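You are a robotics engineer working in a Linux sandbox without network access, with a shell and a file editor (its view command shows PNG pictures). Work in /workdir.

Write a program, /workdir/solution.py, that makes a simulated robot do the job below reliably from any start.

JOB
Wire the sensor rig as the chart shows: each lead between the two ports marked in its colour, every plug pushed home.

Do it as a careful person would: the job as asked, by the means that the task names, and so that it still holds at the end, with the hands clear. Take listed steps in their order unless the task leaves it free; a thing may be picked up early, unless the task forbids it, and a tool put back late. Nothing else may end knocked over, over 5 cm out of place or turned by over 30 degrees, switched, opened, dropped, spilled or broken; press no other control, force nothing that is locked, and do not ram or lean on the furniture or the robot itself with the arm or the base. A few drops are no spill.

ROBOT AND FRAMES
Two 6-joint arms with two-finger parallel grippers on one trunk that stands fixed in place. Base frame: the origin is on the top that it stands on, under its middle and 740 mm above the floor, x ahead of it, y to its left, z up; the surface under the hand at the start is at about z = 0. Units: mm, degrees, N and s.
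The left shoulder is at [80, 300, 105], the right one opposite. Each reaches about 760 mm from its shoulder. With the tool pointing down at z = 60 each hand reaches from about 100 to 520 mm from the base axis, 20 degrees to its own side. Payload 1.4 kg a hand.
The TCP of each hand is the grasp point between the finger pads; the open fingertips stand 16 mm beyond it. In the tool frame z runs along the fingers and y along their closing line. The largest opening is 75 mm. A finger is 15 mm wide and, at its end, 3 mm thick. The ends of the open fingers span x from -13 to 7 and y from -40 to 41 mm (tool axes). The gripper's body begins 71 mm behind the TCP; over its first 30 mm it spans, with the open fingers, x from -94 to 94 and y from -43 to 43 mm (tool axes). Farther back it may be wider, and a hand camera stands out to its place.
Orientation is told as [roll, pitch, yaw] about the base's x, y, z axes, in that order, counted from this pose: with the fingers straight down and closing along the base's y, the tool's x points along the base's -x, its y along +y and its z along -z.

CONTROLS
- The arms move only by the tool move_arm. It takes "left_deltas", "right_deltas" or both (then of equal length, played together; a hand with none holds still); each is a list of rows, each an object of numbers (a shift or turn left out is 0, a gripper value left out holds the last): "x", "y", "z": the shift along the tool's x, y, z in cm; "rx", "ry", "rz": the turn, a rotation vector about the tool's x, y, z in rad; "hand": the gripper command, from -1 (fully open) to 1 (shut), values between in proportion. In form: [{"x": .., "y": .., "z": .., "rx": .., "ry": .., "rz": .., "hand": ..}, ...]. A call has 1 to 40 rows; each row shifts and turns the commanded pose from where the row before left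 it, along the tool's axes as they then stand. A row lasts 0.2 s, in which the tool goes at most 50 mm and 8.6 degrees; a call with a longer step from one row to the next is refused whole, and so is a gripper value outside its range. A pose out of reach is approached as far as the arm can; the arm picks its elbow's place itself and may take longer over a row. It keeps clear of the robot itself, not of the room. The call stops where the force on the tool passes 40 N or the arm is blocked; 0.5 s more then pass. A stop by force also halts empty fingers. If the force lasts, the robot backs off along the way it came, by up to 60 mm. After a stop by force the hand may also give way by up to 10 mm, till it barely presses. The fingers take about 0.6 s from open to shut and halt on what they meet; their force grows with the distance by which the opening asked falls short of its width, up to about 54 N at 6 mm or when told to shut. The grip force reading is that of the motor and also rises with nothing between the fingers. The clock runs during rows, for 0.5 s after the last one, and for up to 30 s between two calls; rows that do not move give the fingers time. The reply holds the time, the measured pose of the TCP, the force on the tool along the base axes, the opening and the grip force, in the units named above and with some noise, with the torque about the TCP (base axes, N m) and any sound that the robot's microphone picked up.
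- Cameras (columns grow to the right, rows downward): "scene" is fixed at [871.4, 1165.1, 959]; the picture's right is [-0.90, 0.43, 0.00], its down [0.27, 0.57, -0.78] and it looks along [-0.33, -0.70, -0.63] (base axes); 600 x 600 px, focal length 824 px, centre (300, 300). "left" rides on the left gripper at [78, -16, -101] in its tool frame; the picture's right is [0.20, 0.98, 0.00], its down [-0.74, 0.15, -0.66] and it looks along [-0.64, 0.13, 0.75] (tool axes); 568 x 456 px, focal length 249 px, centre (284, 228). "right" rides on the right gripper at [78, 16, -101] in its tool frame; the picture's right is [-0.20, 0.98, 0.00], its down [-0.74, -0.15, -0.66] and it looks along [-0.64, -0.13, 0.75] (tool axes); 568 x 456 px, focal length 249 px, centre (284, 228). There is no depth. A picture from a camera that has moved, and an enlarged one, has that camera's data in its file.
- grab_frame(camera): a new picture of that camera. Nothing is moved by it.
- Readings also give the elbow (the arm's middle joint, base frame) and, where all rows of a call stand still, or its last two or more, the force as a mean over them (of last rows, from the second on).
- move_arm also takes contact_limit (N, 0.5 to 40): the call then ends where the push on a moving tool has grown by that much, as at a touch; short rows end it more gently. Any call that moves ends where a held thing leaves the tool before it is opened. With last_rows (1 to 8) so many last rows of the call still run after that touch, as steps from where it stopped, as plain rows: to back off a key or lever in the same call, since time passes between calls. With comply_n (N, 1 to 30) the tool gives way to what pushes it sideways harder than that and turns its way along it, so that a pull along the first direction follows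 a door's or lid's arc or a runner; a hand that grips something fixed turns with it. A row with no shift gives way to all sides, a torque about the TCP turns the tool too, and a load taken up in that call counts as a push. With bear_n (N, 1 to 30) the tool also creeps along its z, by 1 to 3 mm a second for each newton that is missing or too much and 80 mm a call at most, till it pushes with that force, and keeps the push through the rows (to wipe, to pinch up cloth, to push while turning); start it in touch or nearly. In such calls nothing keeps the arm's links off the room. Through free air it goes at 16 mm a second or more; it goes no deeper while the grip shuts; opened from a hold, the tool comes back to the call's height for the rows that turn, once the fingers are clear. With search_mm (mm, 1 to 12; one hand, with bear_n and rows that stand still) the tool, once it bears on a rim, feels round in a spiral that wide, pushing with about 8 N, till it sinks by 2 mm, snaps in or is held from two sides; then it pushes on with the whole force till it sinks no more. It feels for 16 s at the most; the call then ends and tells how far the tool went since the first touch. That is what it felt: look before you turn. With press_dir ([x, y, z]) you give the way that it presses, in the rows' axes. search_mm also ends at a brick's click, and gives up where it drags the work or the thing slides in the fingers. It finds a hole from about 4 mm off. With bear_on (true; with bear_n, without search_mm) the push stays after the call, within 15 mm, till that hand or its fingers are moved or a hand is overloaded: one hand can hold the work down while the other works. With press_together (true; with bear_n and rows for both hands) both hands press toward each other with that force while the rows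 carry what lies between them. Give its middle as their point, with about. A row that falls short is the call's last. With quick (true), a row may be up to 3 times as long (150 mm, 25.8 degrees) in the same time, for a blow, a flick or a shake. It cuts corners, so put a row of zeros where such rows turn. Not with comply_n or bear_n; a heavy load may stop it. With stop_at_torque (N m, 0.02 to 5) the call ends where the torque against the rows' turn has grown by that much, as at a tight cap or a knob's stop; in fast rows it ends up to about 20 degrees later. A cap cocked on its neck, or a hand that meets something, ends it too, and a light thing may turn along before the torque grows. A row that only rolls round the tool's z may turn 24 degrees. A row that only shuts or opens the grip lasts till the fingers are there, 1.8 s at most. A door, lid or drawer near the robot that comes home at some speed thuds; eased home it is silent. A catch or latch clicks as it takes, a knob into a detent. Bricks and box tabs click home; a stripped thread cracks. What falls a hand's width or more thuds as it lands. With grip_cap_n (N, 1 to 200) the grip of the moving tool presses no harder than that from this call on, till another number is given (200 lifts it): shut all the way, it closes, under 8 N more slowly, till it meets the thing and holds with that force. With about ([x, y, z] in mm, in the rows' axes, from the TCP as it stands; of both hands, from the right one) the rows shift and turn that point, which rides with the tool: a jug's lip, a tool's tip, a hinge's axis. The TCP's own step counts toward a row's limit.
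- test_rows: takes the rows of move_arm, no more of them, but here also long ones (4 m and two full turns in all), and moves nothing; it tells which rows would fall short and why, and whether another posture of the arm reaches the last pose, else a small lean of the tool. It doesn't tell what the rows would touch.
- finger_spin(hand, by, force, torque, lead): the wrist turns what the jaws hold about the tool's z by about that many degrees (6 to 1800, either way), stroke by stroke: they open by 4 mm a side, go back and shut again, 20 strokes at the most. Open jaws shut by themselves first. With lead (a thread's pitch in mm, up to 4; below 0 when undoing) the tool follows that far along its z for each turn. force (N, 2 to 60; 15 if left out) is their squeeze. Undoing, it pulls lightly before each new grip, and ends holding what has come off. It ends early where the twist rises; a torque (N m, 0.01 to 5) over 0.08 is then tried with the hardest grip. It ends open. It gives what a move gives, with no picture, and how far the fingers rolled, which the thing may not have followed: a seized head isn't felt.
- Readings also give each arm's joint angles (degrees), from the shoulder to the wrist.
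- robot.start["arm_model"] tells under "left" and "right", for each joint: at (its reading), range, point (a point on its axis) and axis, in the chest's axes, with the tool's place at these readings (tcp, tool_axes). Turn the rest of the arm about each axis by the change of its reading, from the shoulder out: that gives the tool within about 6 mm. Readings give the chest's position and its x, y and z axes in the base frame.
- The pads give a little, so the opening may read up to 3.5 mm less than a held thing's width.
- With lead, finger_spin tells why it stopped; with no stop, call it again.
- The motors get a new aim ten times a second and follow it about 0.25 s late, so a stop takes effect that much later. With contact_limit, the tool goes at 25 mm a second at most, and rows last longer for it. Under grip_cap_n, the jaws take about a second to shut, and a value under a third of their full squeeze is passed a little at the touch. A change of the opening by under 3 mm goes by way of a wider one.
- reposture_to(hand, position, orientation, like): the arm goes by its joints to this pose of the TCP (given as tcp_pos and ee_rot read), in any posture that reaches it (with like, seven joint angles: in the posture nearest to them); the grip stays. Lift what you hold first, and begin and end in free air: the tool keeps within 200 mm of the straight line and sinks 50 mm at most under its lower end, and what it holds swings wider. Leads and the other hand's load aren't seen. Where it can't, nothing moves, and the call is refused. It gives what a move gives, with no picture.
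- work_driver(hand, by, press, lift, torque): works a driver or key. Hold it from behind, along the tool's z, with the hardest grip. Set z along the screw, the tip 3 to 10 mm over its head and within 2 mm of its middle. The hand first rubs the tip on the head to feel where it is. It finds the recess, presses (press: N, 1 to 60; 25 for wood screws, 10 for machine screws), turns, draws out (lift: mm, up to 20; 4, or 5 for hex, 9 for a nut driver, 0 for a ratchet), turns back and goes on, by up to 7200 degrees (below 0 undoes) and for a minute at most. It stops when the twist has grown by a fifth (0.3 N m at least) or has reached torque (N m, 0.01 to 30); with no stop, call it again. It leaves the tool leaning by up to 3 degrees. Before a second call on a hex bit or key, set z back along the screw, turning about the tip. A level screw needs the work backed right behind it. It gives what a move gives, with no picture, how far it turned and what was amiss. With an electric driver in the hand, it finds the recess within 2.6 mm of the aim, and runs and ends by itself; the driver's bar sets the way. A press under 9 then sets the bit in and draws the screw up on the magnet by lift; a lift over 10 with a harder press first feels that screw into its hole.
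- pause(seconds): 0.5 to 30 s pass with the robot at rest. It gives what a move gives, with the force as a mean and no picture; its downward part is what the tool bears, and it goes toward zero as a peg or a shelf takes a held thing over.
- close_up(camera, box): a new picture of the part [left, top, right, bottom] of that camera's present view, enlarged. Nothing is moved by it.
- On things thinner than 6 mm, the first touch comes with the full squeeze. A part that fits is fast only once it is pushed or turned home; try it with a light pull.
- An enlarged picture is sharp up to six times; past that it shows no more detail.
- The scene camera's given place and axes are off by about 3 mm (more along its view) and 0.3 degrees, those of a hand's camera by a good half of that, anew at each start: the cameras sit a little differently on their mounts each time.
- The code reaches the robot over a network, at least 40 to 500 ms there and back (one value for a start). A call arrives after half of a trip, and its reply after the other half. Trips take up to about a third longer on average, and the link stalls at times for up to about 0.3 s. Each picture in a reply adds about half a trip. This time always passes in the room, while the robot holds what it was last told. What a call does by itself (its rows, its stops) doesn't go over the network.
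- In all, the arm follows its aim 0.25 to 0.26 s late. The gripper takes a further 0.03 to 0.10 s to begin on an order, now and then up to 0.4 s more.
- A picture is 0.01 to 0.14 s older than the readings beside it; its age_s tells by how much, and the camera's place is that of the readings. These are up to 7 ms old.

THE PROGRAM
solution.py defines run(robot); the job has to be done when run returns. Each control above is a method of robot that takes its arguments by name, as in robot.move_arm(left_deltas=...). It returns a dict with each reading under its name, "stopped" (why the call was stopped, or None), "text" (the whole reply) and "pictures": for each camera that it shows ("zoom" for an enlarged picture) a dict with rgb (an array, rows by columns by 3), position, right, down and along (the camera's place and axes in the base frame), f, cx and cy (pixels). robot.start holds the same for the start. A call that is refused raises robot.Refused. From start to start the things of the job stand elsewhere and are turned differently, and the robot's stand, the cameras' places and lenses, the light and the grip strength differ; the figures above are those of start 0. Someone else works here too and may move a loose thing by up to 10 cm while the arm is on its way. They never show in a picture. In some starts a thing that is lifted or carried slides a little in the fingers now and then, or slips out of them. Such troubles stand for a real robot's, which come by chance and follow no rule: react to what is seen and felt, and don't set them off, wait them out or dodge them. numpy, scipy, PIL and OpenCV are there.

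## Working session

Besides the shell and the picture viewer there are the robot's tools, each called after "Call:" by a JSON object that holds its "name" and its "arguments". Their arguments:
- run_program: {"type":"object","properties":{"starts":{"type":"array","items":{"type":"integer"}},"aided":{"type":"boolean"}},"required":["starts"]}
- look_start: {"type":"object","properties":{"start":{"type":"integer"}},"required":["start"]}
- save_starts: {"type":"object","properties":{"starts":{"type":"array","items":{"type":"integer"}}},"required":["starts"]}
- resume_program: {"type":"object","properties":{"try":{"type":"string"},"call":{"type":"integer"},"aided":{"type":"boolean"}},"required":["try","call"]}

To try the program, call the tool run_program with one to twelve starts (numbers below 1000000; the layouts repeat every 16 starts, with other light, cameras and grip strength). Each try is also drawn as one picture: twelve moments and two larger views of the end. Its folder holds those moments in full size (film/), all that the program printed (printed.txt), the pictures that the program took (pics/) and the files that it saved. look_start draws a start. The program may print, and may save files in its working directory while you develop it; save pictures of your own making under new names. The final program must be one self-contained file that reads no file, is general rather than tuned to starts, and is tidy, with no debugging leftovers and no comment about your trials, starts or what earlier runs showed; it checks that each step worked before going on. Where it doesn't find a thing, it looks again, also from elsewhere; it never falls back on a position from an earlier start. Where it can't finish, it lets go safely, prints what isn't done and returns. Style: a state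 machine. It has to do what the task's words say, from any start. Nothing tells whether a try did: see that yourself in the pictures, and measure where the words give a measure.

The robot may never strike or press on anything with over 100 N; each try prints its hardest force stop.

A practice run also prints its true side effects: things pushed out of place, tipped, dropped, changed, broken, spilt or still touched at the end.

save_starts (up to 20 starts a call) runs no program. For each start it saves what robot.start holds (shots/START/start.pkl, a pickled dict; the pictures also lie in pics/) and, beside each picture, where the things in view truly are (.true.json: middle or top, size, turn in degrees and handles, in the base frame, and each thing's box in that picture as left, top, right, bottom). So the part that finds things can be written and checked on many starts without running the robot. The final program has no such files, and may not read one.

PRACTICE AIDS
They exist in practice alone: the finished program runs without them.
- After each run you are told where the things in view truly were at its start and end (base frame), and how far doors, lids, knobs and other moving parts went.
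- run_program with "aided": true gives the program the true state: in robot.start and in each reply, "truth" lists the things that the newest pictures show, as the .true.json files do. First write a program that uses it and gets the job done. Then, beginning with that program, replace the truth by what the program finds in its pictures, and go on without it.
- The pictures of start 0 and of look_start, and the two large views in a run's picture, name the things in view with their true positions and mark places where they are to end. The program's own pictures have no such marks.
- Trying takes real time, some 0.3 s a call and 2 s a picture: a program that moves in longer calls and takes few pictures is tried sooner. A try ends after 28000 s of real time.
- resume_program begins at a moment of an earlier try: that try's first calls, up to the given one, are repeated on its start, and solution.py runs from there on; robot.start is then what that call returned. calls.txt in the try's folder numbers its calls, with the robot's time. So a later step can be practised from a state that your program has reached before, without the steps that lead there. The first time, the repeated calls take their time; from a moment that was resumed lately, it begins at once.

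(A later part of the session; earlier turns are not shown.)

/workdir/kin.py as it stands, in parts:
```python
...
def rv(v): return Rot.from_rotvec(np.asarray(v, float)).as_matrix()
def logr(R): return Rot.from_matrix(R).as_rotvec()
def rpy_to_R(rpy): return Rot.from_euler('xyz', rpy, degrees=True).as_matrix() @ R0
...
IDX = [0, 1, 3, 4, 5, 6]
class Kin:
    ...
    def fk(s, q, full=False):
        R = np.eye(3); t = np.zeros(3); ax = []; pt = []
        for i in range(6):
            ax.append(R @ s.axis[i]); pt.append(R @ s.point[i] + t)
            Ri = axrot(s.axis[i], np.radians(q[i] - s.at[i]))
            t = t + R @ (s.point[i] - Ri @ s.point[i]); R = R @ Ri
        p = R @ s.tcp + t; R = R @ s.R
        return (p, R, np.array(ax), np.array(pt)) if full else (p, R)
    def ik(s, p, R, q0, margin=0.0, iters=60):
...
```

Call:
{"name": "run_program", "arguments": {"starts": [0]}}

```text
start 0: the program ran to its end; ended at 44 s after 44 calls; force stops 0; side effects: none; picture: runs/003_start0/film.png
truly, at the start (base frame, mm): blue lead middle [433.0, 585.0, 3.0]; blue plug middle [380.0, 481.0, 5.0], turned -18.0 degrees; blue plug middle [418.0, 469.0, 5.0], turned -18.0 degrees; yellow lead middle [617.0, 454.0, 3.0]; yellow plug middle [531.0, 371.0, 6.0], turned -37.0 degrees; yellow plug middle [563.0, 347.0, 6.0], turned -37.0 degrees; red lead middle [678.0, 392.0, 3.0]; red plug middle [584.0, 321.0, 6.0], turned -43.0 degrees; red plug middle [613.0, 294.0, 6.0], turned -43.0 degrees; green lead middle [10.0, 70.0, 3.0]; green plug middle [90.0, 171.0, 7.0], turned -47.0 degrees; green plug middle [117.0, 141.0, 7.0], turned -47.0 degrees; purple lead middle [98.0, -18.0, 3.0]; purple plug middle [206.0, 29.0, 5.0], turned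 -76.0 degrees; purple plug middle [215.0, -10.0, 5.0], turned -76.0 degrees; orange lead middle [145.0, -150.0, 3.0]
truly, at the end (base frame, mm): blue lead middle [433.0, 585.0, 3.0]; blue plug middle [380.0, 481.0, 5.0], turned -18.0 degrees; blue plug middle [418.0, 469.0, 5.0], turned -18.0 degrees; yellow lead middle [617.0, 454.0, 3.0]; yellow plug middle [531.0, 371.0, 6.0], turned -37.0 degrees; yellow plug middle [563.0, 347.0, 6.0], turned -37.0 degrees; red lead middle [678.0, 392.0, 3.0]; red plug middle [584.0, 321.0, 6.0], turned -43.0 degrees; red plug middle [613.0, 294.0, 6.0], turned -43.0 degrees; green lead middle [10.0, 70.0, 3.0]; green plug middle [90.0, 171.0, 7.0], turned -47.0 degrees; green plug middle [117.0, 141.0, 7.0], turned -47.0 degrees; purple lead middle [98.0, -18.0, 3.0]; purple plug middle [206.0, 29.0, 5.0], turned -76.0 degrees; purple plug middle [215.0, -10.0, 5.0], turned -76.0 degrees; orange lead middle [145.0, -150.0, 3.0]
 -0.4, -0.8] [-0.5, 26.3, 0.0, 67.0, 87.6, 89.7, -0.6] None []
34.8 [397.1, 302.0, 147.6] [-0.3, 1.0, 0.0] [-1.2, 0.0, -1.2] [-0.4, 26.3, 0.0, 67.0, 87.6, 89.7, -0.5] None []
35.9 [397.1, 301.7, 147.6] [-0.3, 1.0, 0.0] [-1.5, 0.2, -0.4] [-0.4, 26.3, 0.0, 67.0, 87.6, 89.7, -0.4] None []
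37.0 [397.2, 300.3, 147.6] [-0.3, 1.0, 0.0] [-0.1, -0.2, -0.2] [-0.2, 26.3, 0.0, 67.0, 87.6, 89.7, -0.2] None []
38.0 [396.6, 299.1, 147.8] [-0.3, 1.1, 0.0] [-1.3, -0.6, -1.5] [0.0, 26.3, 0.0, 67.0, 87.7, 89.7, 0.0] None []
39.1 [397.1, 298.9, 147.7] [-0.3, 1.0, 0.0] [0.1, -0.1, 1.2] [0.0, 26.3, 0.0, 67.0, 87.6, 89.7, 0.0] None []
40.2 [396.6, 297.7, 147.8] [-0.3, 1.1, 0.0] [-1.0, 1.1, -0.4] [0.2, 26.3, 0.0, 67.0, 87.7, 89.7, 0.2] None []
left hand would fall short: row 1 (row 1: joint 4 at its end (1 is at the shoulder); short by 1.0 mm and 28.0 degrees; no clear posture reaches the last pose from here; it does with the tool turned by [0.0, -30.0, 0.0] degrees about the base axes)
4.00 times; it has an f, cx and cy of its own {'position': array([ 871.4, 1165.1,  959. ]), 'right': array([-0.9032,  0.4291,  0.    ]), 'down': array([ 0.2703,  0.569 , -0.7766]), 'along': array([-0.3333, -0.7015, -0.63  ]), 'f': 3297.0, 'cx': 400.0, 'cy': 160.0, 'age_s': 0.1, 'rgb': (600, 600, 3)}
6.00 times; it has an f, cx and cy of its own {'position': array([ 871.4, 1165.1,  959. ]), 'right': array([-0.9032,  0.4291,  0.    ]), 'down': array([ 0.2703,  0.569 , -0.7766]), 'along': array([-0.3333, -0.7015, -0.63  ]), 'f': 4945.5, 'cx': 60.0, 'cy': -120.0, 'age_s': 0.095, 'rgb': (600, 600, 3)}
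6.00 times; it has an f, cx and cy of its own {'position': array([ 871.4, 1165.1,  959. ]), 'right': array([-0.9032,  0.4291,  0.    ]), 'down': array([ 0.2703,  0.569 , -0.7766]), 'along': array([-0.3333, -0.7015, -0.63  ]), 'f': 4945.5, 'cx': -300.0, 'cy': -720.0, 'age_s': 0.074, 'rgb': (600, 600, 3)}
6.00 times; it has an f, cx and cy of its own {'position': array([ 871.4, 1165.1,  959. ]), 'right': array([-0.9032,  0.4291,  0.    ]), 'down': array([ 0.2703,  0.569 , -0.7766]), 'along': array([-0.3333, -0.7015, -0.63  ]), 'f': 4945.5, 'cx': 630.0, 'cy': -420.0, 'age_s': 0.096, 'rgb': (600, 600, 3)}
3.33 times; it has an f, cx and cy of its own {'position': array([ 871.4, 1165.1,  959. ]), 'right': array([-0.9032,  0.4291,  0.    ]), 'down': array([ 0.2703,  0.569 , -0.7766]), 'along': array([-0.3333, -0.7015, -0.63  ]), 'f': 2747.5, 'cx': 266.7, 'cy': 500.0, 'age_s': 0.045, 'rgb': (600, 600, 3)}
taken
```

```bash
cd /workdir; ls -R runs/003_start0 | head -50; cut -c1-330 runs/003_start0/printed.txt | head -70; head -5 runs/003_start0/calls.txt
```

```text
runs/003_start0:
calls.txt
film
film.png
pics
printed.txt
solution.py

runs/003_start0/film:
00_0s.png
01_5s.png
02_11s.png
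03_11s.png
04_16s.png
05_21s.png
06_27s.png
07_32s.png
08_37s.png
09_37s.png
10_43s.png
11_44s.png

runs/003_start0/pics:
000_left.json
000_left.png
000_right.json
000_right.png
000_scene.json
000_scene.png
046_zoom.json
046_zoom.png
047_zoom.json
047_zoom.png
048_zoom.json
048_zoom.png
049_zoom.json
049_zoom.png
051_zoom.json
051_zoom.png
052_left.json
052_left.png
/workdir/runs/003_start0 ['.link', 'solution.py', 'printed.txt'] solution.py
import failed No module named 'kin'
['shots', 'solution.py', 'kin.py', 'v', 'pics', 'start0', 'runs']
dict_keys(['stopped', 'text', 'time_s', 'left_tcp_pos', 'left_ee_rot', 'left_contact_force', 'left_wrist_torque', 'left_opening', 'left_grip_force', 'left_joint angles', 'left_elbow', 'right_tcp_pos', 'right_ee_rot', 'right_contact_force', 'right_wrist_torque', 'right_opening', 'right_grip_force', 'right_joint angles', 'right_el
['Refused', 'start']
time_s: 1.2
left_tcp_pos: [396.8, 296.5, 148.1]
left_ee_rot: [-0.3, 0.9, 0.0]
left_contact_force: [5.0, 0.4, 2.2]
left_wrist_torque: [0.04, 0.04, 0.0]
left_opening: 75.0
left_grip_force: 0.0
left_joint angles: [0.4, 26.2, 0.0, 67.1, 87.6, 89.7, 0.3]
left_elbow: [195.7, 299.5, 345.4]
left hand out of reach, approached as far as the arm can: row 2 (row 2: joint 4 at its end (1 is at the shoulder); short by 15.0 mm and 0.0 degrees)
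right_tcp_pos: [389.1, -221.0, 127.1]
right_ee_rot: [-0.1, 1.1, 0.4]
right_contact_force: [-0.4, 0.1, 0.0]
right_wrist_torque: [0.01, -0.02, 0.03]
right_opening: 75.4
right_grip_force: 0.1
right_joint angles: [12.0, 25.8, 0.0, 72.5, 82.7, 89.9, 11.6]
right_elbow: [190.0, -273.6, 343.3]
left joints allow a turn about the tool's z of: [120.0, -120.0]
chest position: [-0.0, 0.1, 105.2]
chest axes: [[1.0, 0.0, 0.0], [0.0, 1.0, 0.0], [0.0, 0.0, 1.0]]
1.2 [396.8, 296.5, 148.1] [-0.3, 0.9, 0.0] [5.0, 0.4, 2.2] [0.4, 26.2, 0.0, 67.1, 87.6, 89.7, 0.3] None []
dict_keys(['stopped', 'text', 'time_s', 'left_tcp_pos', 'left_ee_rot', 'left_contact_force', 'left_wrist_torque', 'left_opening', 'left_grip_force', 'left_joint angles', 'left_elbow', 'left hand out of reach, approached as far as the arm can', 'right_tcp_pos', 'right_ee_rot', 'right_contact_force', 'right_wrist_torque', 'right_o
3.0 [396.7, 296.6, 147.6] [-0.3, 1.0, 0.0] [1.4, -1.0, 0.2] [0.4, 26.2, 0.0, 67.2, 87.6, 89.7, 0.3] None []
4.1 [396.7, 296.6, 147.6] [-0.3, 1.0, 0.0] [0.9, 0.4, -0.1] [0.4, 26.2, 0.0, 67.2, 87.6, 89.7, 0.3] None []
5.2 [396.7, 296.6, 147.6] [-0.3, 1.0, 0.0] [0.5, 0.0, 0.0] [0.4, 26.2, 0.0, 67.2, 87.6, 89.7, 0.3] None []
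6.3 [396.7, 296.6, 147.6] [-0.3, 1.0, 0.0] [-0.4, 0.0, 0.9] [0.4, 26.2, 0.0, 67.2, 87.6, 89.7, 0.3] None []
7.3 [396.4, 296.9, 147.4] [-0.3, 1.1, 0.0] [1.5, -0.8, 0.6] [0.4, 26.2, 0.0, 67.2, 87.6, 89.7, 0.3] None []
8.4 [395.7, 296.8, 146.4] [-0.3, 1.3, 0.0] [6.4, -0.6, 3.0] [0.4, 26.2, 0.0, 67.7, 87.4, 89.7, 0.3] None []
9.4 [394.5, 296.8, 145.7] [-0.3, 1.4, 0.0] [4.2, -0.2, 3.0] [0.4, 26.0, 0.0, 68.1, 87.3, 89.7, 0.3] None []
10.5 [393.7, 296.9, 145.9] [-0.3, 1.3, 0.0] [6.1, -0.1, 3.2] [0.3, 25.7, 0.0, 68.4, 87.2, 89.7, 0.3] None []
11.5 [392.7, 297.3, 146.3] [-0.3, 1.3, 0.1] [6.0, -0.5, 2.8] [0.3, 25.5, 0.0, 68.7, 87.2, 89.7, 0.3] None []
12.6 [391.3, 295.7, 145.9] [-0.3, 1.3, -0.1] [5.8, 0.2, 1.8] [0.5, 25.1, 0.0, 69.3, 87.0, 89.7, 0.4] None []
13.7 [391.1, 296.7, 146.7] [-0.3, 1.3, 0.0] [2.4, -0.5, 0.4] [0.4, 25.0, 0.0, 69.3, 87.0, 89.7, 0.3] None []
14.7 [389.1, 296.4, 146.6] [-0.3, 1.4, -0.1] [0.6, -0.3, 1.2] [0.4, 24.6, 0.0, 69.9, 86.8, 89.7, 0.4] None []
15.8 [389.6, 296.6, 147.2] [-0.3, 1.2, 0.0] [-2.0, 1.1, -1.0] [0.4, 24.6, 0.0, 69.7, 86.9, 89.7, 0.3] None []
16.8 [389.6, 296.5, 147.2] [-0.3, 1.2, 0.0] [-1.4, 0.1, -0.8] [0.4, 24.6, 0.0, 69.7, 86.9, 89.7, 0.3] None []
17.9 [391.2, 296.5, 147.8] [-0.3, 0.9, 0.0] [-2.0, -0.3, 0.1] [0.4, 24.8, 0.0, 69.2, 86.9, 89.7, 0.4] None []
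18.9 [393.2, 296.3, 148.2] [-0.3, 0.9, -0.1] [-4.3, 0.1, -1.6] [0.4, 25.3, 0.0, 68.4, 87.2, 89.7, 0.4] None []
19.9 [393.7, 296.2, 147.9] [-0.3, 1.0, -0.1] [-2.5, 1.2, -1.5] [0.5, 25.4, 0.0, 68.3, 87.3, 89.7, 0.4] None []
21.0 [394.7, 296.3, 147.8] [-0.3, 0.9, 0.0] [-1.5, -0.3, -0.7] [0.4, 25.6, 0.0, 68.1, 87.2, 89.7, 0.4] None []
22.1 [395.7, 296.5, 148.4] [-0.3, 0.9, 0.0] [-2.4, -0.2, 0.3] [0.4, 25.9, 0.0, 67.4, 87.5, 89.7, 0.4] None []
23.1 [396.3, 296.1, 148.0] [-0.3, 1.0, -0.1] [-1.0, 0.3, -1.2] [0.4, 26.1, 0.0, 67.2, 87.6, 89.7, 0.4] None []
24.1 [396.4, 296.7, 148.0] [-0.3, 0.9, 0.0] [-1.0, 0.5, -1.0] [0.4, 26.1, 0.0, 67.2, 87.6, 89.7, 0.4] None []
25.3 [396.5, 297.5, 147.9] [-0.3, 0.9, 0.0] [-2.0, -0.1, -0.2] [0.3, 26.1, 0.0, 67.2, 87.6, 89.7, 0.3] None []
26.4 [396.6, 298.0, 147.7] [-0.3, 1.0, 0.0] [-2.3, 0.1, -0.5] [0.1, 26.2, 0.0, 67.2, 87.6, 89.7, 0.2] None []
27.4 [396.8, 299.5, 147.7] [-0.3, 0.9, 0.0] [-0.6, 0.4, 1.8] [-0.1, 26.2, 0.0, 67.2, 87.5, 89.7, 0.0] None []
28.5 [396.9, 300.7, 147.6] [-0.3, 0.9, 0.1] [-0.1, -0.2, 0.5] [-0.3, 26.2, 0.0, 67.2, 87.5, 89.7, -0.2] None []
29.5 [396.9, 301.2, 147.5] [-0.3, 1.0, -0.1] [-5.4, 0.0, -2.9] [-0.3, 26.3, 0.0, 67.2, 87.6, 89.7, -0.4] None []
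30.5 [396.9, 302.2, 147.5] [-0.3, 1.0, 0.0] [-1.7, -1.2, -0.3] [-0.5, 26.2, 0.0, 67.2, 87.5, 89.7, -0.4] None []
31.7 [397.1, 303.2, 148.0] [-0.3, 0.9, -0.1] [3.9, 0.7, 1.7] [-0.6, 26.3, 0.0, 67.0, 87.6, 89.7, -0.7] None []
32.7 [397.1, 303.5, 147.9] [-0.3, 0.9, 0.0] [0.0, 0.3, 0.1] [-0.6, 26.3, 0.0, 67.0, 87.6, 89.7, -0.7] None []
33.7 [397.0, 302.7, 147.7] [-0.3, 1.0, -0.1] [-2.6, -0.4, -0.8] [-0.5, 26.3, 0.0, 67.0, 87.6, 89.7, -0.6] None []
34.8 [397.1, 302.0, 147.6] [-0.3, 1.0, 0.0] [-1.2, 0.0, -1.2] [-0.4, 26.3, 0.0, 67.0, 87.6, 89.7, -0.5] None []
35.9 [397.1, 301.7, 147.6] [-0.3, 1.0, 0.0] [-1.5, 0.2, -0.4] [-0.4, 26.3, 0.0, 67.0, 87.6, 89.7, -0.4] None []
37.0 [397.2, 300.3, 147.6] [-0.3, 1.0, 0.0] [-0.1, -0.2, -0.2] [-0.2, 26.3, 0.0, 67.0, 87.6, 89.7, -0.2] None []
38.0 [396.6, 299.1, 147.8] [-0.3, 1.1, 0.0] [-1.3, -0.6, -1.5] [0.0, 26.3, 0.0, 67.0, 87.7, 89.7, 0.0] None []
39.1 [397.1, 298.9, 147.7] [-0.3, 1.0, 0.0] [0.1, -0.1, 1.2] [0.0, 26.3, 0.0, 67.0, 87.6, 89.7, 0.0] None []
40.2 [396.6, 297.7, 147.8] [-0.3, 1.1, 0.0] [-1.0, 1.1, -0.4] [0.2, 26.3, 0.0, 67.0, 87.7, 89.7, 0.2] None []
left hand would fall short: row 1 (row 1: joint 4 at its end (1 is at the shoulder); short by 1.0 mm and 28.0 degrees; no clear posture reaches the last pose from here; it does with the tool turned by [0.0, -30.0, 0.0] degrees about the base axes)
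4.00 times; it has an f, cx and cy of its own {'position': array([ 871.4, 1165.1,  959. ]), 'right': array([-0.9032,  0.4291,  0.    ]), 'down': array([ 0.2703,  0.569 , -0.7766]), 'along': array([-0.3333, -0.7015, -0.63  ]), 'f': 3297.0, 'cx': 400.0, 'cy': 160.0, 'age_s': 0.1, 'rgb': (600, 600, 3)}
6.00 times; it has an f, cx and cy of its own {'position': array([ 871.4, 1165.1,  959. ]), 'right': array([-0.9032,  0.4291,  0.    ]), 'down': array([ 0.2703,  0.569 , -0.7766]), 'along': array([-0.3333, -0.7015, -0.63  ]), 'f': 4945.5, 'cx': 60.0, 'cy': -120.0, 'age_s': 0.095, 'rgb': (600, 600, 3)}
6.00 times; it has an f, cx and cy of its own {'position': array([ 871.4, 1165.1,  959. ]), 'right': array([-0.9032,  0.4291,  0.    ]), 'down': array([ 0.2703,  0.569 , -0.7766]), 'along': array([-0.3333, -0.7015, -0.63  ]), 'f': 4945.5, 'cx': -300.0, 'cy': -720.0, 'age_s': 0.074, 'rgb': (600, 600, 3)}
6.00 times; it has an f, cx and cy of its own {'position': array([ 871.4, 1165.1,  959. ]), 'right': array([-0.9032,  0.4291,  0.    ]), 'down': array([ 0.2703,  0.569 , -0.7766]), 'along': array([-0.3333, -0.7015, -0.63  ]), 'f': 4945.5, 'cx': 630.0, 'cy': -420.0, 'age_s': 0.096, 'rgb': (600, 600, 3)}
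3.33 times; it has an f, cx and cy of its own {'position': array([ 871.4, 1165.1,  959. ]), 'right': array([-0.9032,  0.4291,  0.    ]), 'down': array([ 0.2703,  0.569 , -0.7766]), 'along': array([-0.3333, -0.7015, -0.63  ]), 'f': 2747.5, 'cx': 266.7, 'cy': 500.0, 'age_s': 0.045, 'rgb': (600, 600, 3)}
1 1.2 s move_arm
2 3.0 s pause
3 4.1 s move_arm
4 5.2 s move_arm
5 6.3 s move_arm
```

```bash
cd /workdir; cat > mont.py <<'EOF'
#!/usr/bin/env python3
"""mont.py out cols scale files..."""
import sys, cv2, numpy as np, os
out, cols, sc = sys.argv[1], int(sys.argv[2]), float(sys.argv[3])
fs = sys.argv[4:]
ims = [cv2.imread(f) for f in fs]
ims = [cv2.resize(i, None, fx=sc, fy=sc, interpolation=cv2.INTER_AREA if sc < 1 else cv2.INTER_CUBIC) for i in ims]
H = max(i.shape[0] for i in ims); W = max(i.shape[1] for i in ims)
rows = (len(ims) + cols - 1) // cols
M = np.zeros((rows * H, cols * W, 3), np.uint8)
for k, i in enumerate(ims):
    i = i.copy(); cv2.putText(i, os.path.basename(fs[k])[:-4], (4, 14), 0, 0.45, (0, 255, 255), 1)
    M[k // cols * H:k // cols * H + i.shape[0], k % cols * W:k % cols * W + i.shape[1]] = i
cv2.imwrite(out, M)
EOF
chmod +x mont.py; ./mont.py v/a.png 2 1 runs/003_start0/pics/0{47,48,49,51}_zoom.png
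```

```text
(no output)
```

View /workdir/v/a.png

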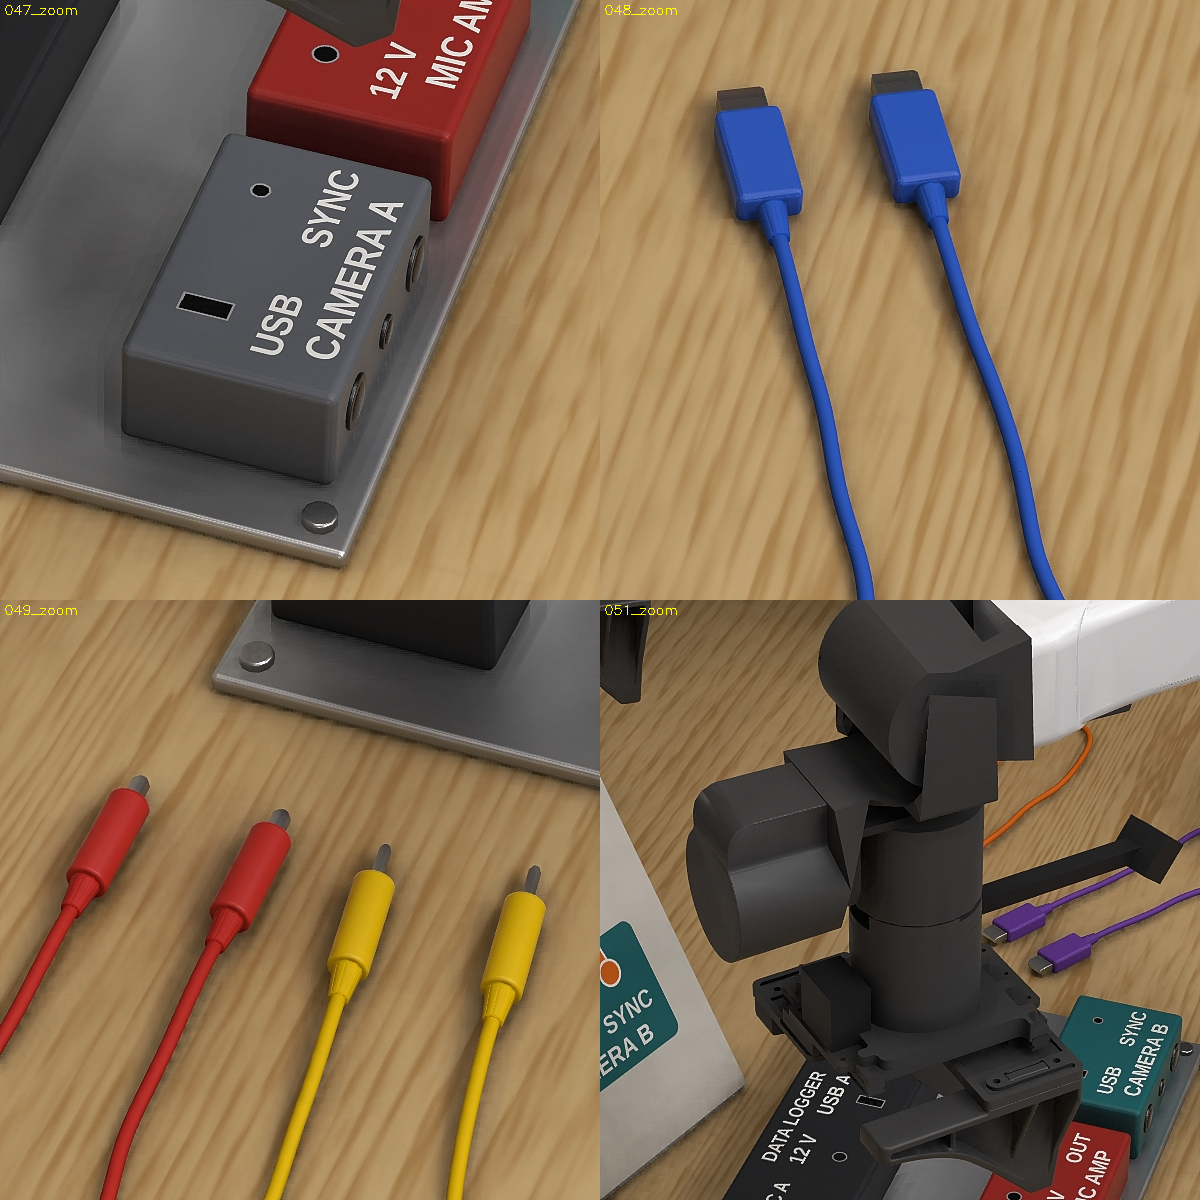

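```bash
cd /workdir; mkdir -p dev; cp kin.py dev/; cat > dev/lib.py <<'EOF'
import pickle, os
class Arm:
    def __init__(s, bot, side):
        s.bot, s.side = bot, side
        s.kin = Kin(bot.robot.start['arm_model'][side]) if 'arm_model' in bot.robot.start else Kin(pickle.load(open('/workdir/shots/0/start.pkl','rb'))['arm_model'][side])
        s.sync()
    def sync(s): s.cp, s.cR = s.p.copy(), s.R.copy()
    @property
    def p(s): return np.array(s.bot.last[s.side + '_tcp_pos'])
    @property
    def R(s): return rpy_to_R(s.bot.last[s.side + '_ee_rot'])
    @property
    def q(s): return np.array(s.bot.last[s.side + '_joint angles'])[IDX]
    @property
    def F(s): return np.array(s.bot.last[s.side + '_contact_force'])
    @property
    def opening(s): return s.bot.last[s.side + '_opening']
    def rows_to(s, poses, step=40, turn=7.5):
        rows = []; p, R = s.cp, s.cR
        for (p1, R1) in poses:
            p1 = np.array(p1, float)
            w = logr(R.T @ R1); n = int(max(1, np.ceil(np.linalg.norm(p1 - p) / step), np.ceil(np.degrees(np.linalg.norm(w)) / turn)))
            for k in range(n):
                d = (R @ rv(w * k / n)).T @ (p1 - p) / n / 10
                rows.append(dict(x=d[0], y=d[1], z=d[2], rx=w[0] / n, ry=w[1] / n, rz=w[2] / n))
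            p, R = p1, R1
        return [{k: float(v) for k, v in r.items()} for r in rows], p, R
    def go(s, poses, hand=None, step=40, turn=7.5, still=0, **kw):
        rows, p, R = s.rows_to(poses, step, turn)
        rows += [{'x':0.0} for _ in range(still)]
        if hand is not None: rows[0]['hand'] = hand
        for i in range(0, len(rows), 40):
            r = s.bot.call('move_arm', **{s.side + '_deltas': rows[i:i + 40]}, **kw)
            short = [k for k in r if 'out of reach' in k]
            if r['stopped'] or short:
                print('  !', s.side, r['stopped'], [r[k] for k in short]); s.sync(); return r
        s.cp, s.cR = p, R
        return r
    def gojoint(s, q1, **kw):
        q0, _ = s.kin.ik(s.cp, s.cR, s.q); q1 = np.array(q1, float)
        n = int(max(1, np.abs(q1 - q0).max() / 5))
        return s.go([s.kin.fk(q0 + (q1 - q0) * (k + 1) / n) for k in range(n)], **kw)
    def hand(s, v, **kw):
        return s.bot.call('move_arm', **{s.side + '_deltas': [{'hand': v}]}, **kw)
    def show(s, tag=''):
        L = s.bot.last
        print(f"{tag} t={L['time_s']} p={s.p} err={np.round(s.p-s.cp,1)} rerr={np.round(np.degrees(logr(s.R@s.cR.T)),1)} F={s.F} o={s.opening} g={L[s.side+'_grip_force']} q={s.q}")
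class Bot:
    def __init__(s, robot):
        s.robot = robot; s.last = robot.start; s.n = 0
        s.L, s.R = Arm(s, 'left'), Arm(s, 'right')
    def call(s, name, **kw):
        r = getattr(s.robot, name)(**kw)
        if 'left_tcp_pos' in r: s.last = r
        return r
    def pic(s, cam, box=None, tag=None):
        r = s.call('grab_frame', camera=cam) if box is None else s.call('close_up', camera=cam, box=[float(b) for b in box])
        P = dict(r['pictures'][cam if box is None else 'zoom']); P['cam'] = cam
        P['state'] = {k: v for k, v in s.last.items() if k not in ('pictures', 'text', 'arm_model', cam)}
        P['truth'] = r.get('truth')
        if tag:
            import cv2
            pickle.dump(P, open(f'{tag}.pkl', 'wb')); cv2.imwrite(f'{tag}.png', P['rgb'][..., ::-1])
        return P
def project(P, X):
    d = np.asarray(X, float) - P['position']
    z = d @ P['along']
    return np.stack([P['cx'] + P['f'] * (d @ P['right']) / z, P['cy'] + P['f'] * (d @ P['down']) / z], -1)
def unit(v): v = np.asarray(v, float); return v / np.linalg.norm(v)
EOF
cat > b.sh <<'EOF'
#!/bin/bash
# build an experiment: b.sh file
cd /workdir; cat dev/kin.py dev/lib.py "$@" > solution.py; python3 -m py_compile solution.py && echo built
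EOF
chmod +x b.sh
cat > dev/e1.py <<'EOF'
def run(robot):
    B = Bot(robot); L, R = B.L, B.R
    # left arm side-on to the scene camera
    S = robot.start['pictures']['scene']
    def sz(tag, X, half=50):
        u = project(S, X); B.pic('scene', [u[0]-half, u[1]-half, u[0]+half, u[1]+half], tag)
    L.go([([400, 450, 120], rpy_to_R([0, 0, -25]))]); L.show()
    sz('side', L.p + [30, 0, 70], 90)
    L.hand(0.7); L.show()
    sz('side2', L.p + [20, 0, 25], 50)
    B.pic('left', [200, 130, 390, 280], 'fing')
    L.go([([400, 450, 120], rpy_to_R([0, 0, -115]))]); L.show()
    sz('front', L.p + [0, -20, 70], 90)
    L.hand(-1)
    k = 0
    for p, rpy in [([420, 330, 130], [0, 0, -40]), ([370, 270, 130], [0, 0, -40]), ([320, 200, 130], [0, 0, -40]), ([290, 130, 130], [0, 0, -40]), ([380, 200, 140], [0, 0, -100]), ([420, 300, 140], [0, 0, 40])]:
        L.go([(p, rpy_to_R(rpy))], still=2); L.show()
        B.pic('left', None, f'rig{k}')
        B.pic('left', [142, 0, 426, 228], f'rigz{k}'); k += 1
    L.go([([250, 550, 120], rpy_to_R([0, 0, 30]))]); L.show()
    B.pic('scene', None, 'sc')
    B.pic('scene', [220, 250, 410, 420], 'scz')
EOF
./b.sh dev/e1.py
```

```text
built
```

Call:
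{"name": "run_program", "arguments": {"starts": [0]}}

```text
start 0: the program ran to its end; ended at 36 s after 29 calls; force stops 0; side effects: none; picture: runs/004_start0/film.png
truly, at the start (base frame, mm): blue lead middle [433.0, 585.0, 3.0]; blue plug middle [380.0, 481.0, 5.0], turned -18.0 degrees; blue plug middle [418.0, 469.0, 5.0], turned -18.0 degrees; yellow lead middle [617.0, 454.0, 3.0]; yellow plug middle [531.0, 371.0, 6.0], turned -37.0 degrees; yellow plug middle [563.0, 347.0, 6.0], turned -37.0 degrees; red lead middle [678.0, 392.0, 3.0]; red plug middle [584.0, 321.0, 6.0], turned -43.0 degrees; red plug middle [613.0, 294.0, 6.0], turned -43.0 degrees; green lead middle [10.0, 70.0, 3.0]; green plug middle [90.0, 171.0, 7.0], turned -47.0 degrees; green plug middle [117.0, 141.0, 7.0], turned -47.0 degrees; purple lead middle [98.0, -18.0, 3.0]; purple plug middle [206.0, 29.0, 5.0], turned -76.0 degrees; purple plug middle [215.0, -10.0, 5.0], turned -76.0 degrees; orange lead middle [145.0, -150.0, 3.0]
truly, at the end (base frame, mm): blue lead middle [433.0, 585.0, 3.0]; blue plug middle [380.0, 481.0, 5.0], turned -18.0 degrees; blue plug middle [418.0, 469.0, 5.0], turned -18.0 degrees; yellow lead middle [617.0, 454.0, 3.0]; yellow plug middle [531.0, 371.0, 6.0], turned -37.0 degrees; yellow plug middle [563.0, 347.0, 6.0], turned -37.0 degrees; red lead middle [678.0, 392.0, 3.0]; red plug middle [584.0, 321.0, 6.0], turned -43.0 degrees; red plug middle [613.0, 294.0, 6.0], turned -43.0 degrees; green lead middle [10.0, 70.0, 3.0]; green plug middle [90.0, 171.0, 7.0], turned -47.0 degrees; green plug middle [117.0, 141.0, 7.0], turned -47.0 degrees; purple lead middle [98.0, -18.0, 3.0]; purple plug middle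 [206.0, 29.0, 5.0], turned -76.0 degrees; purple plug middle [215.0, -10.0, 5.0], turned -76.0 degrees; orange lead middle [145.0, -150.0, 3.0]
 t=1.6 p=[400.3 451.8 121.2] err=[0.3 1.8 1.2] rerr=[ 0.1 -0.   0.3] F=[-7.7 -2.6 -3.2] o=75.0 g=0.0 q=[-19.3  30.   67.4  82.5  90.1 -44. ]
 t=3.7 p=[401.1 450.7 120.8] err=[1.1 0.7 0.8] rerr=[ 0.   0.  -0.2] F=[-0.1  0.4  0.4] o=11.6 g=0.0 q=[-19.2  30.   67.4  82.5  90.  -44.4]
  ! left None ['row 11 (row 11: joint 6 at its end (1 is at the shoulder); short by 1.0 mm and 7.0 degrees)']
 t=8.0 p=[400.4 448.4 118.1] err=[0. 0. 0.] rerr=[0. 0. 0.] F=[-0.4 -0.6  0. ] o=11.6 g=0.1 q=[ -17.5   17.2   86.3   76.9   90.1 -117.5]
 t=12.9 p=[420.6 331.4 131.4] err=[0.6 1.4 1.4] rerr=[-0.  -0.4  0. ] F=[1.3 0.9 0.8] o=75.1 g=0.1 q=[ -0.4  27.7  68.5  83.4  89.9 -40.5]
 t=15.7 p=[369.8 270.5 130.4] err=[-0.2  0.5  0.4] rerr=[-0.3 -0.  -0.2] F=[2.  0.1 0.7] o=75.1 g=0.0 q=[  9.4  16.7  84.1  79.1  89.7 -30.8]
 t=18.6 p=[319.  199.7 130.2] err=[-1.  -0.3  0.2] rerr=[-0.6  0.1 -0.2] F=[1.5 0.7 1.2] o=75.1 g=0.1 q=[ 23.5  10.2  92.2  77.5  89.5 -16.7]
 t=21.3 p=[288.6 130.4 130.6] err=[-1.4  0.4  0.6] rerr=[-0.6 -0.  -0.2] F=[-0.4  1.2 -0.3] o=75.1 g=0.1 q=[36.8 12.  90.  77.7 89.6 -3.4]
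 t=25.5 p=[378.6 199.8 140.9] err=[-1.4 -0.2  0.9] rerr=[ 0.1 -0.1 -0.2] F=[-0.3  1.3 -1.1] o=75.1 g=0.2 q=[ 24.9  15.5  83.3  81.1  90.1 -75.4]
 t=31.6 p=[419.6 299.2 142.1] err=[-0.4 -0.8  2.1] rerr=[ 0.2 -0.4 -0.4] F=[ 0.3 -0.5  0.8] o=75.1 g=0.1 q=[-3.9 28.2 65.3 86.1 90.1 35.7]
 t=35.2 p=[249.  550.3 122.4] err=[-1.   0.3  2.4] rerr=[ 0.2 -0.1 -0.1] F=[ 0.4  0.4 -1.6] o=75.1 g=0.2 q=[-50.2  18.   84.2  77.6  90.1 -20.2]
```

```bash
cd /workdir; cd runs/004_start0; ../../mont.py ../../v/a.png 2 1 side.png side2.png front.png fing.png;  ../../mont.py ../../v/b.png 3 0.9 rig{0,1,2,3,4,5}.png
```

```text
(no output)
```

View /workdir/v/a.png

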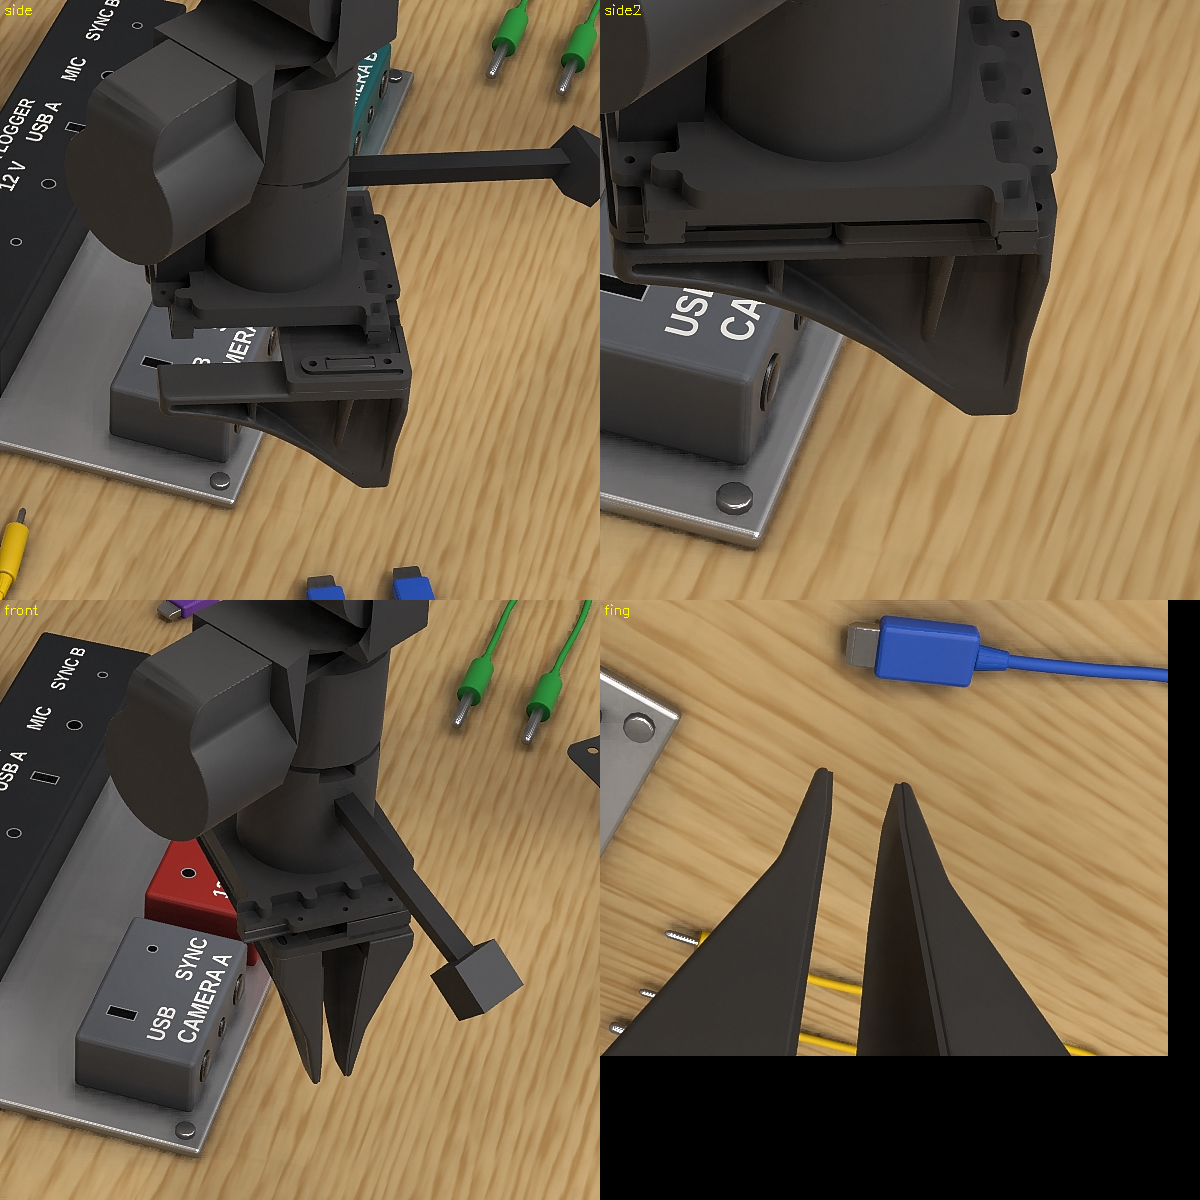

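View /workdir/v/b.png

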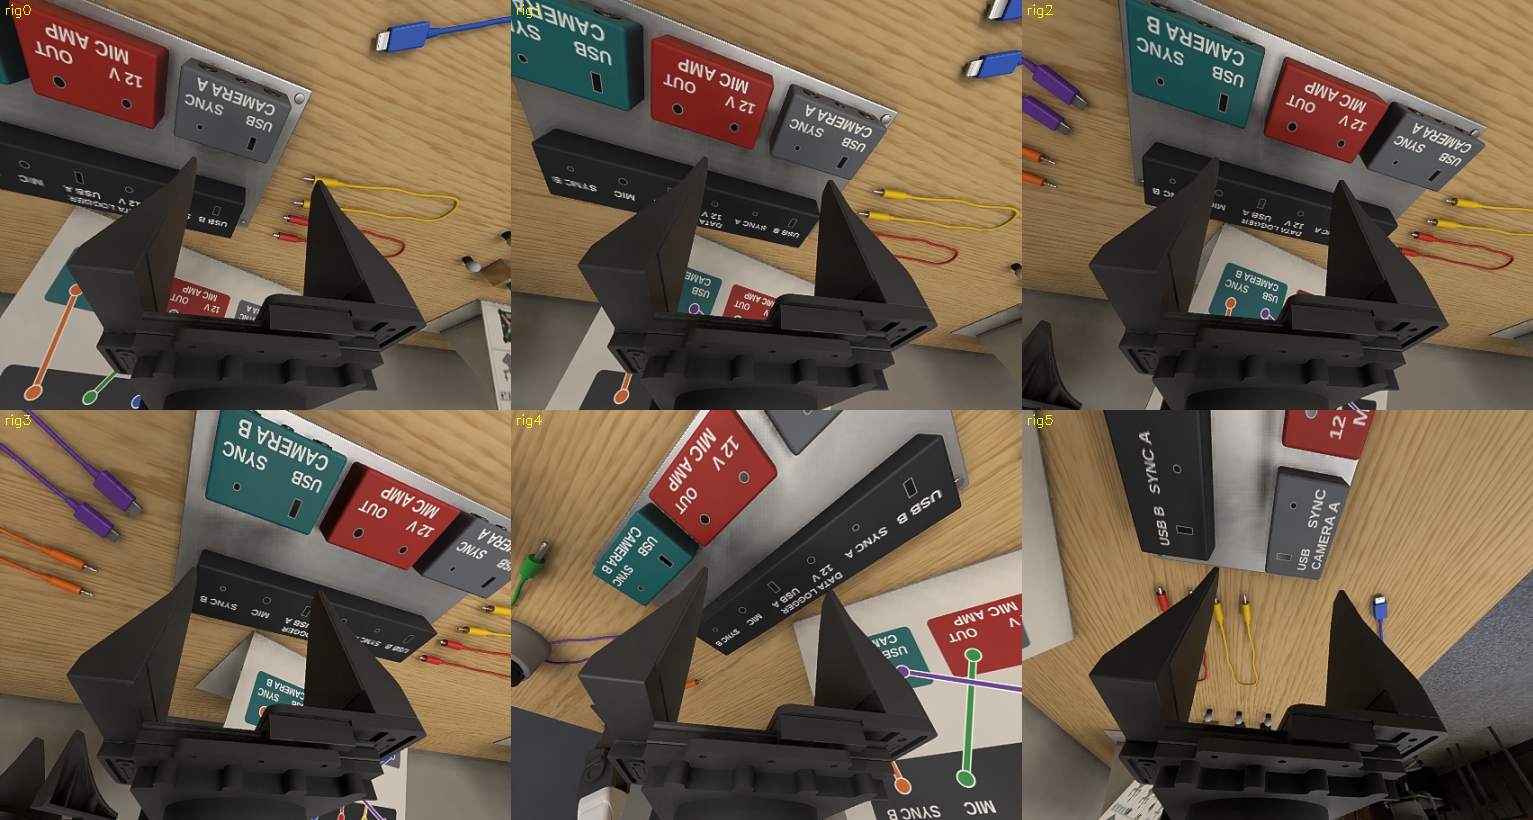

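```bash
cd /workdir; cd runs/004_start0; ../../mont.py ../../v/a.png 2 1.3 scz.png rigz2.png rigz1.png rigz4.png
```

```text
(no output)
```

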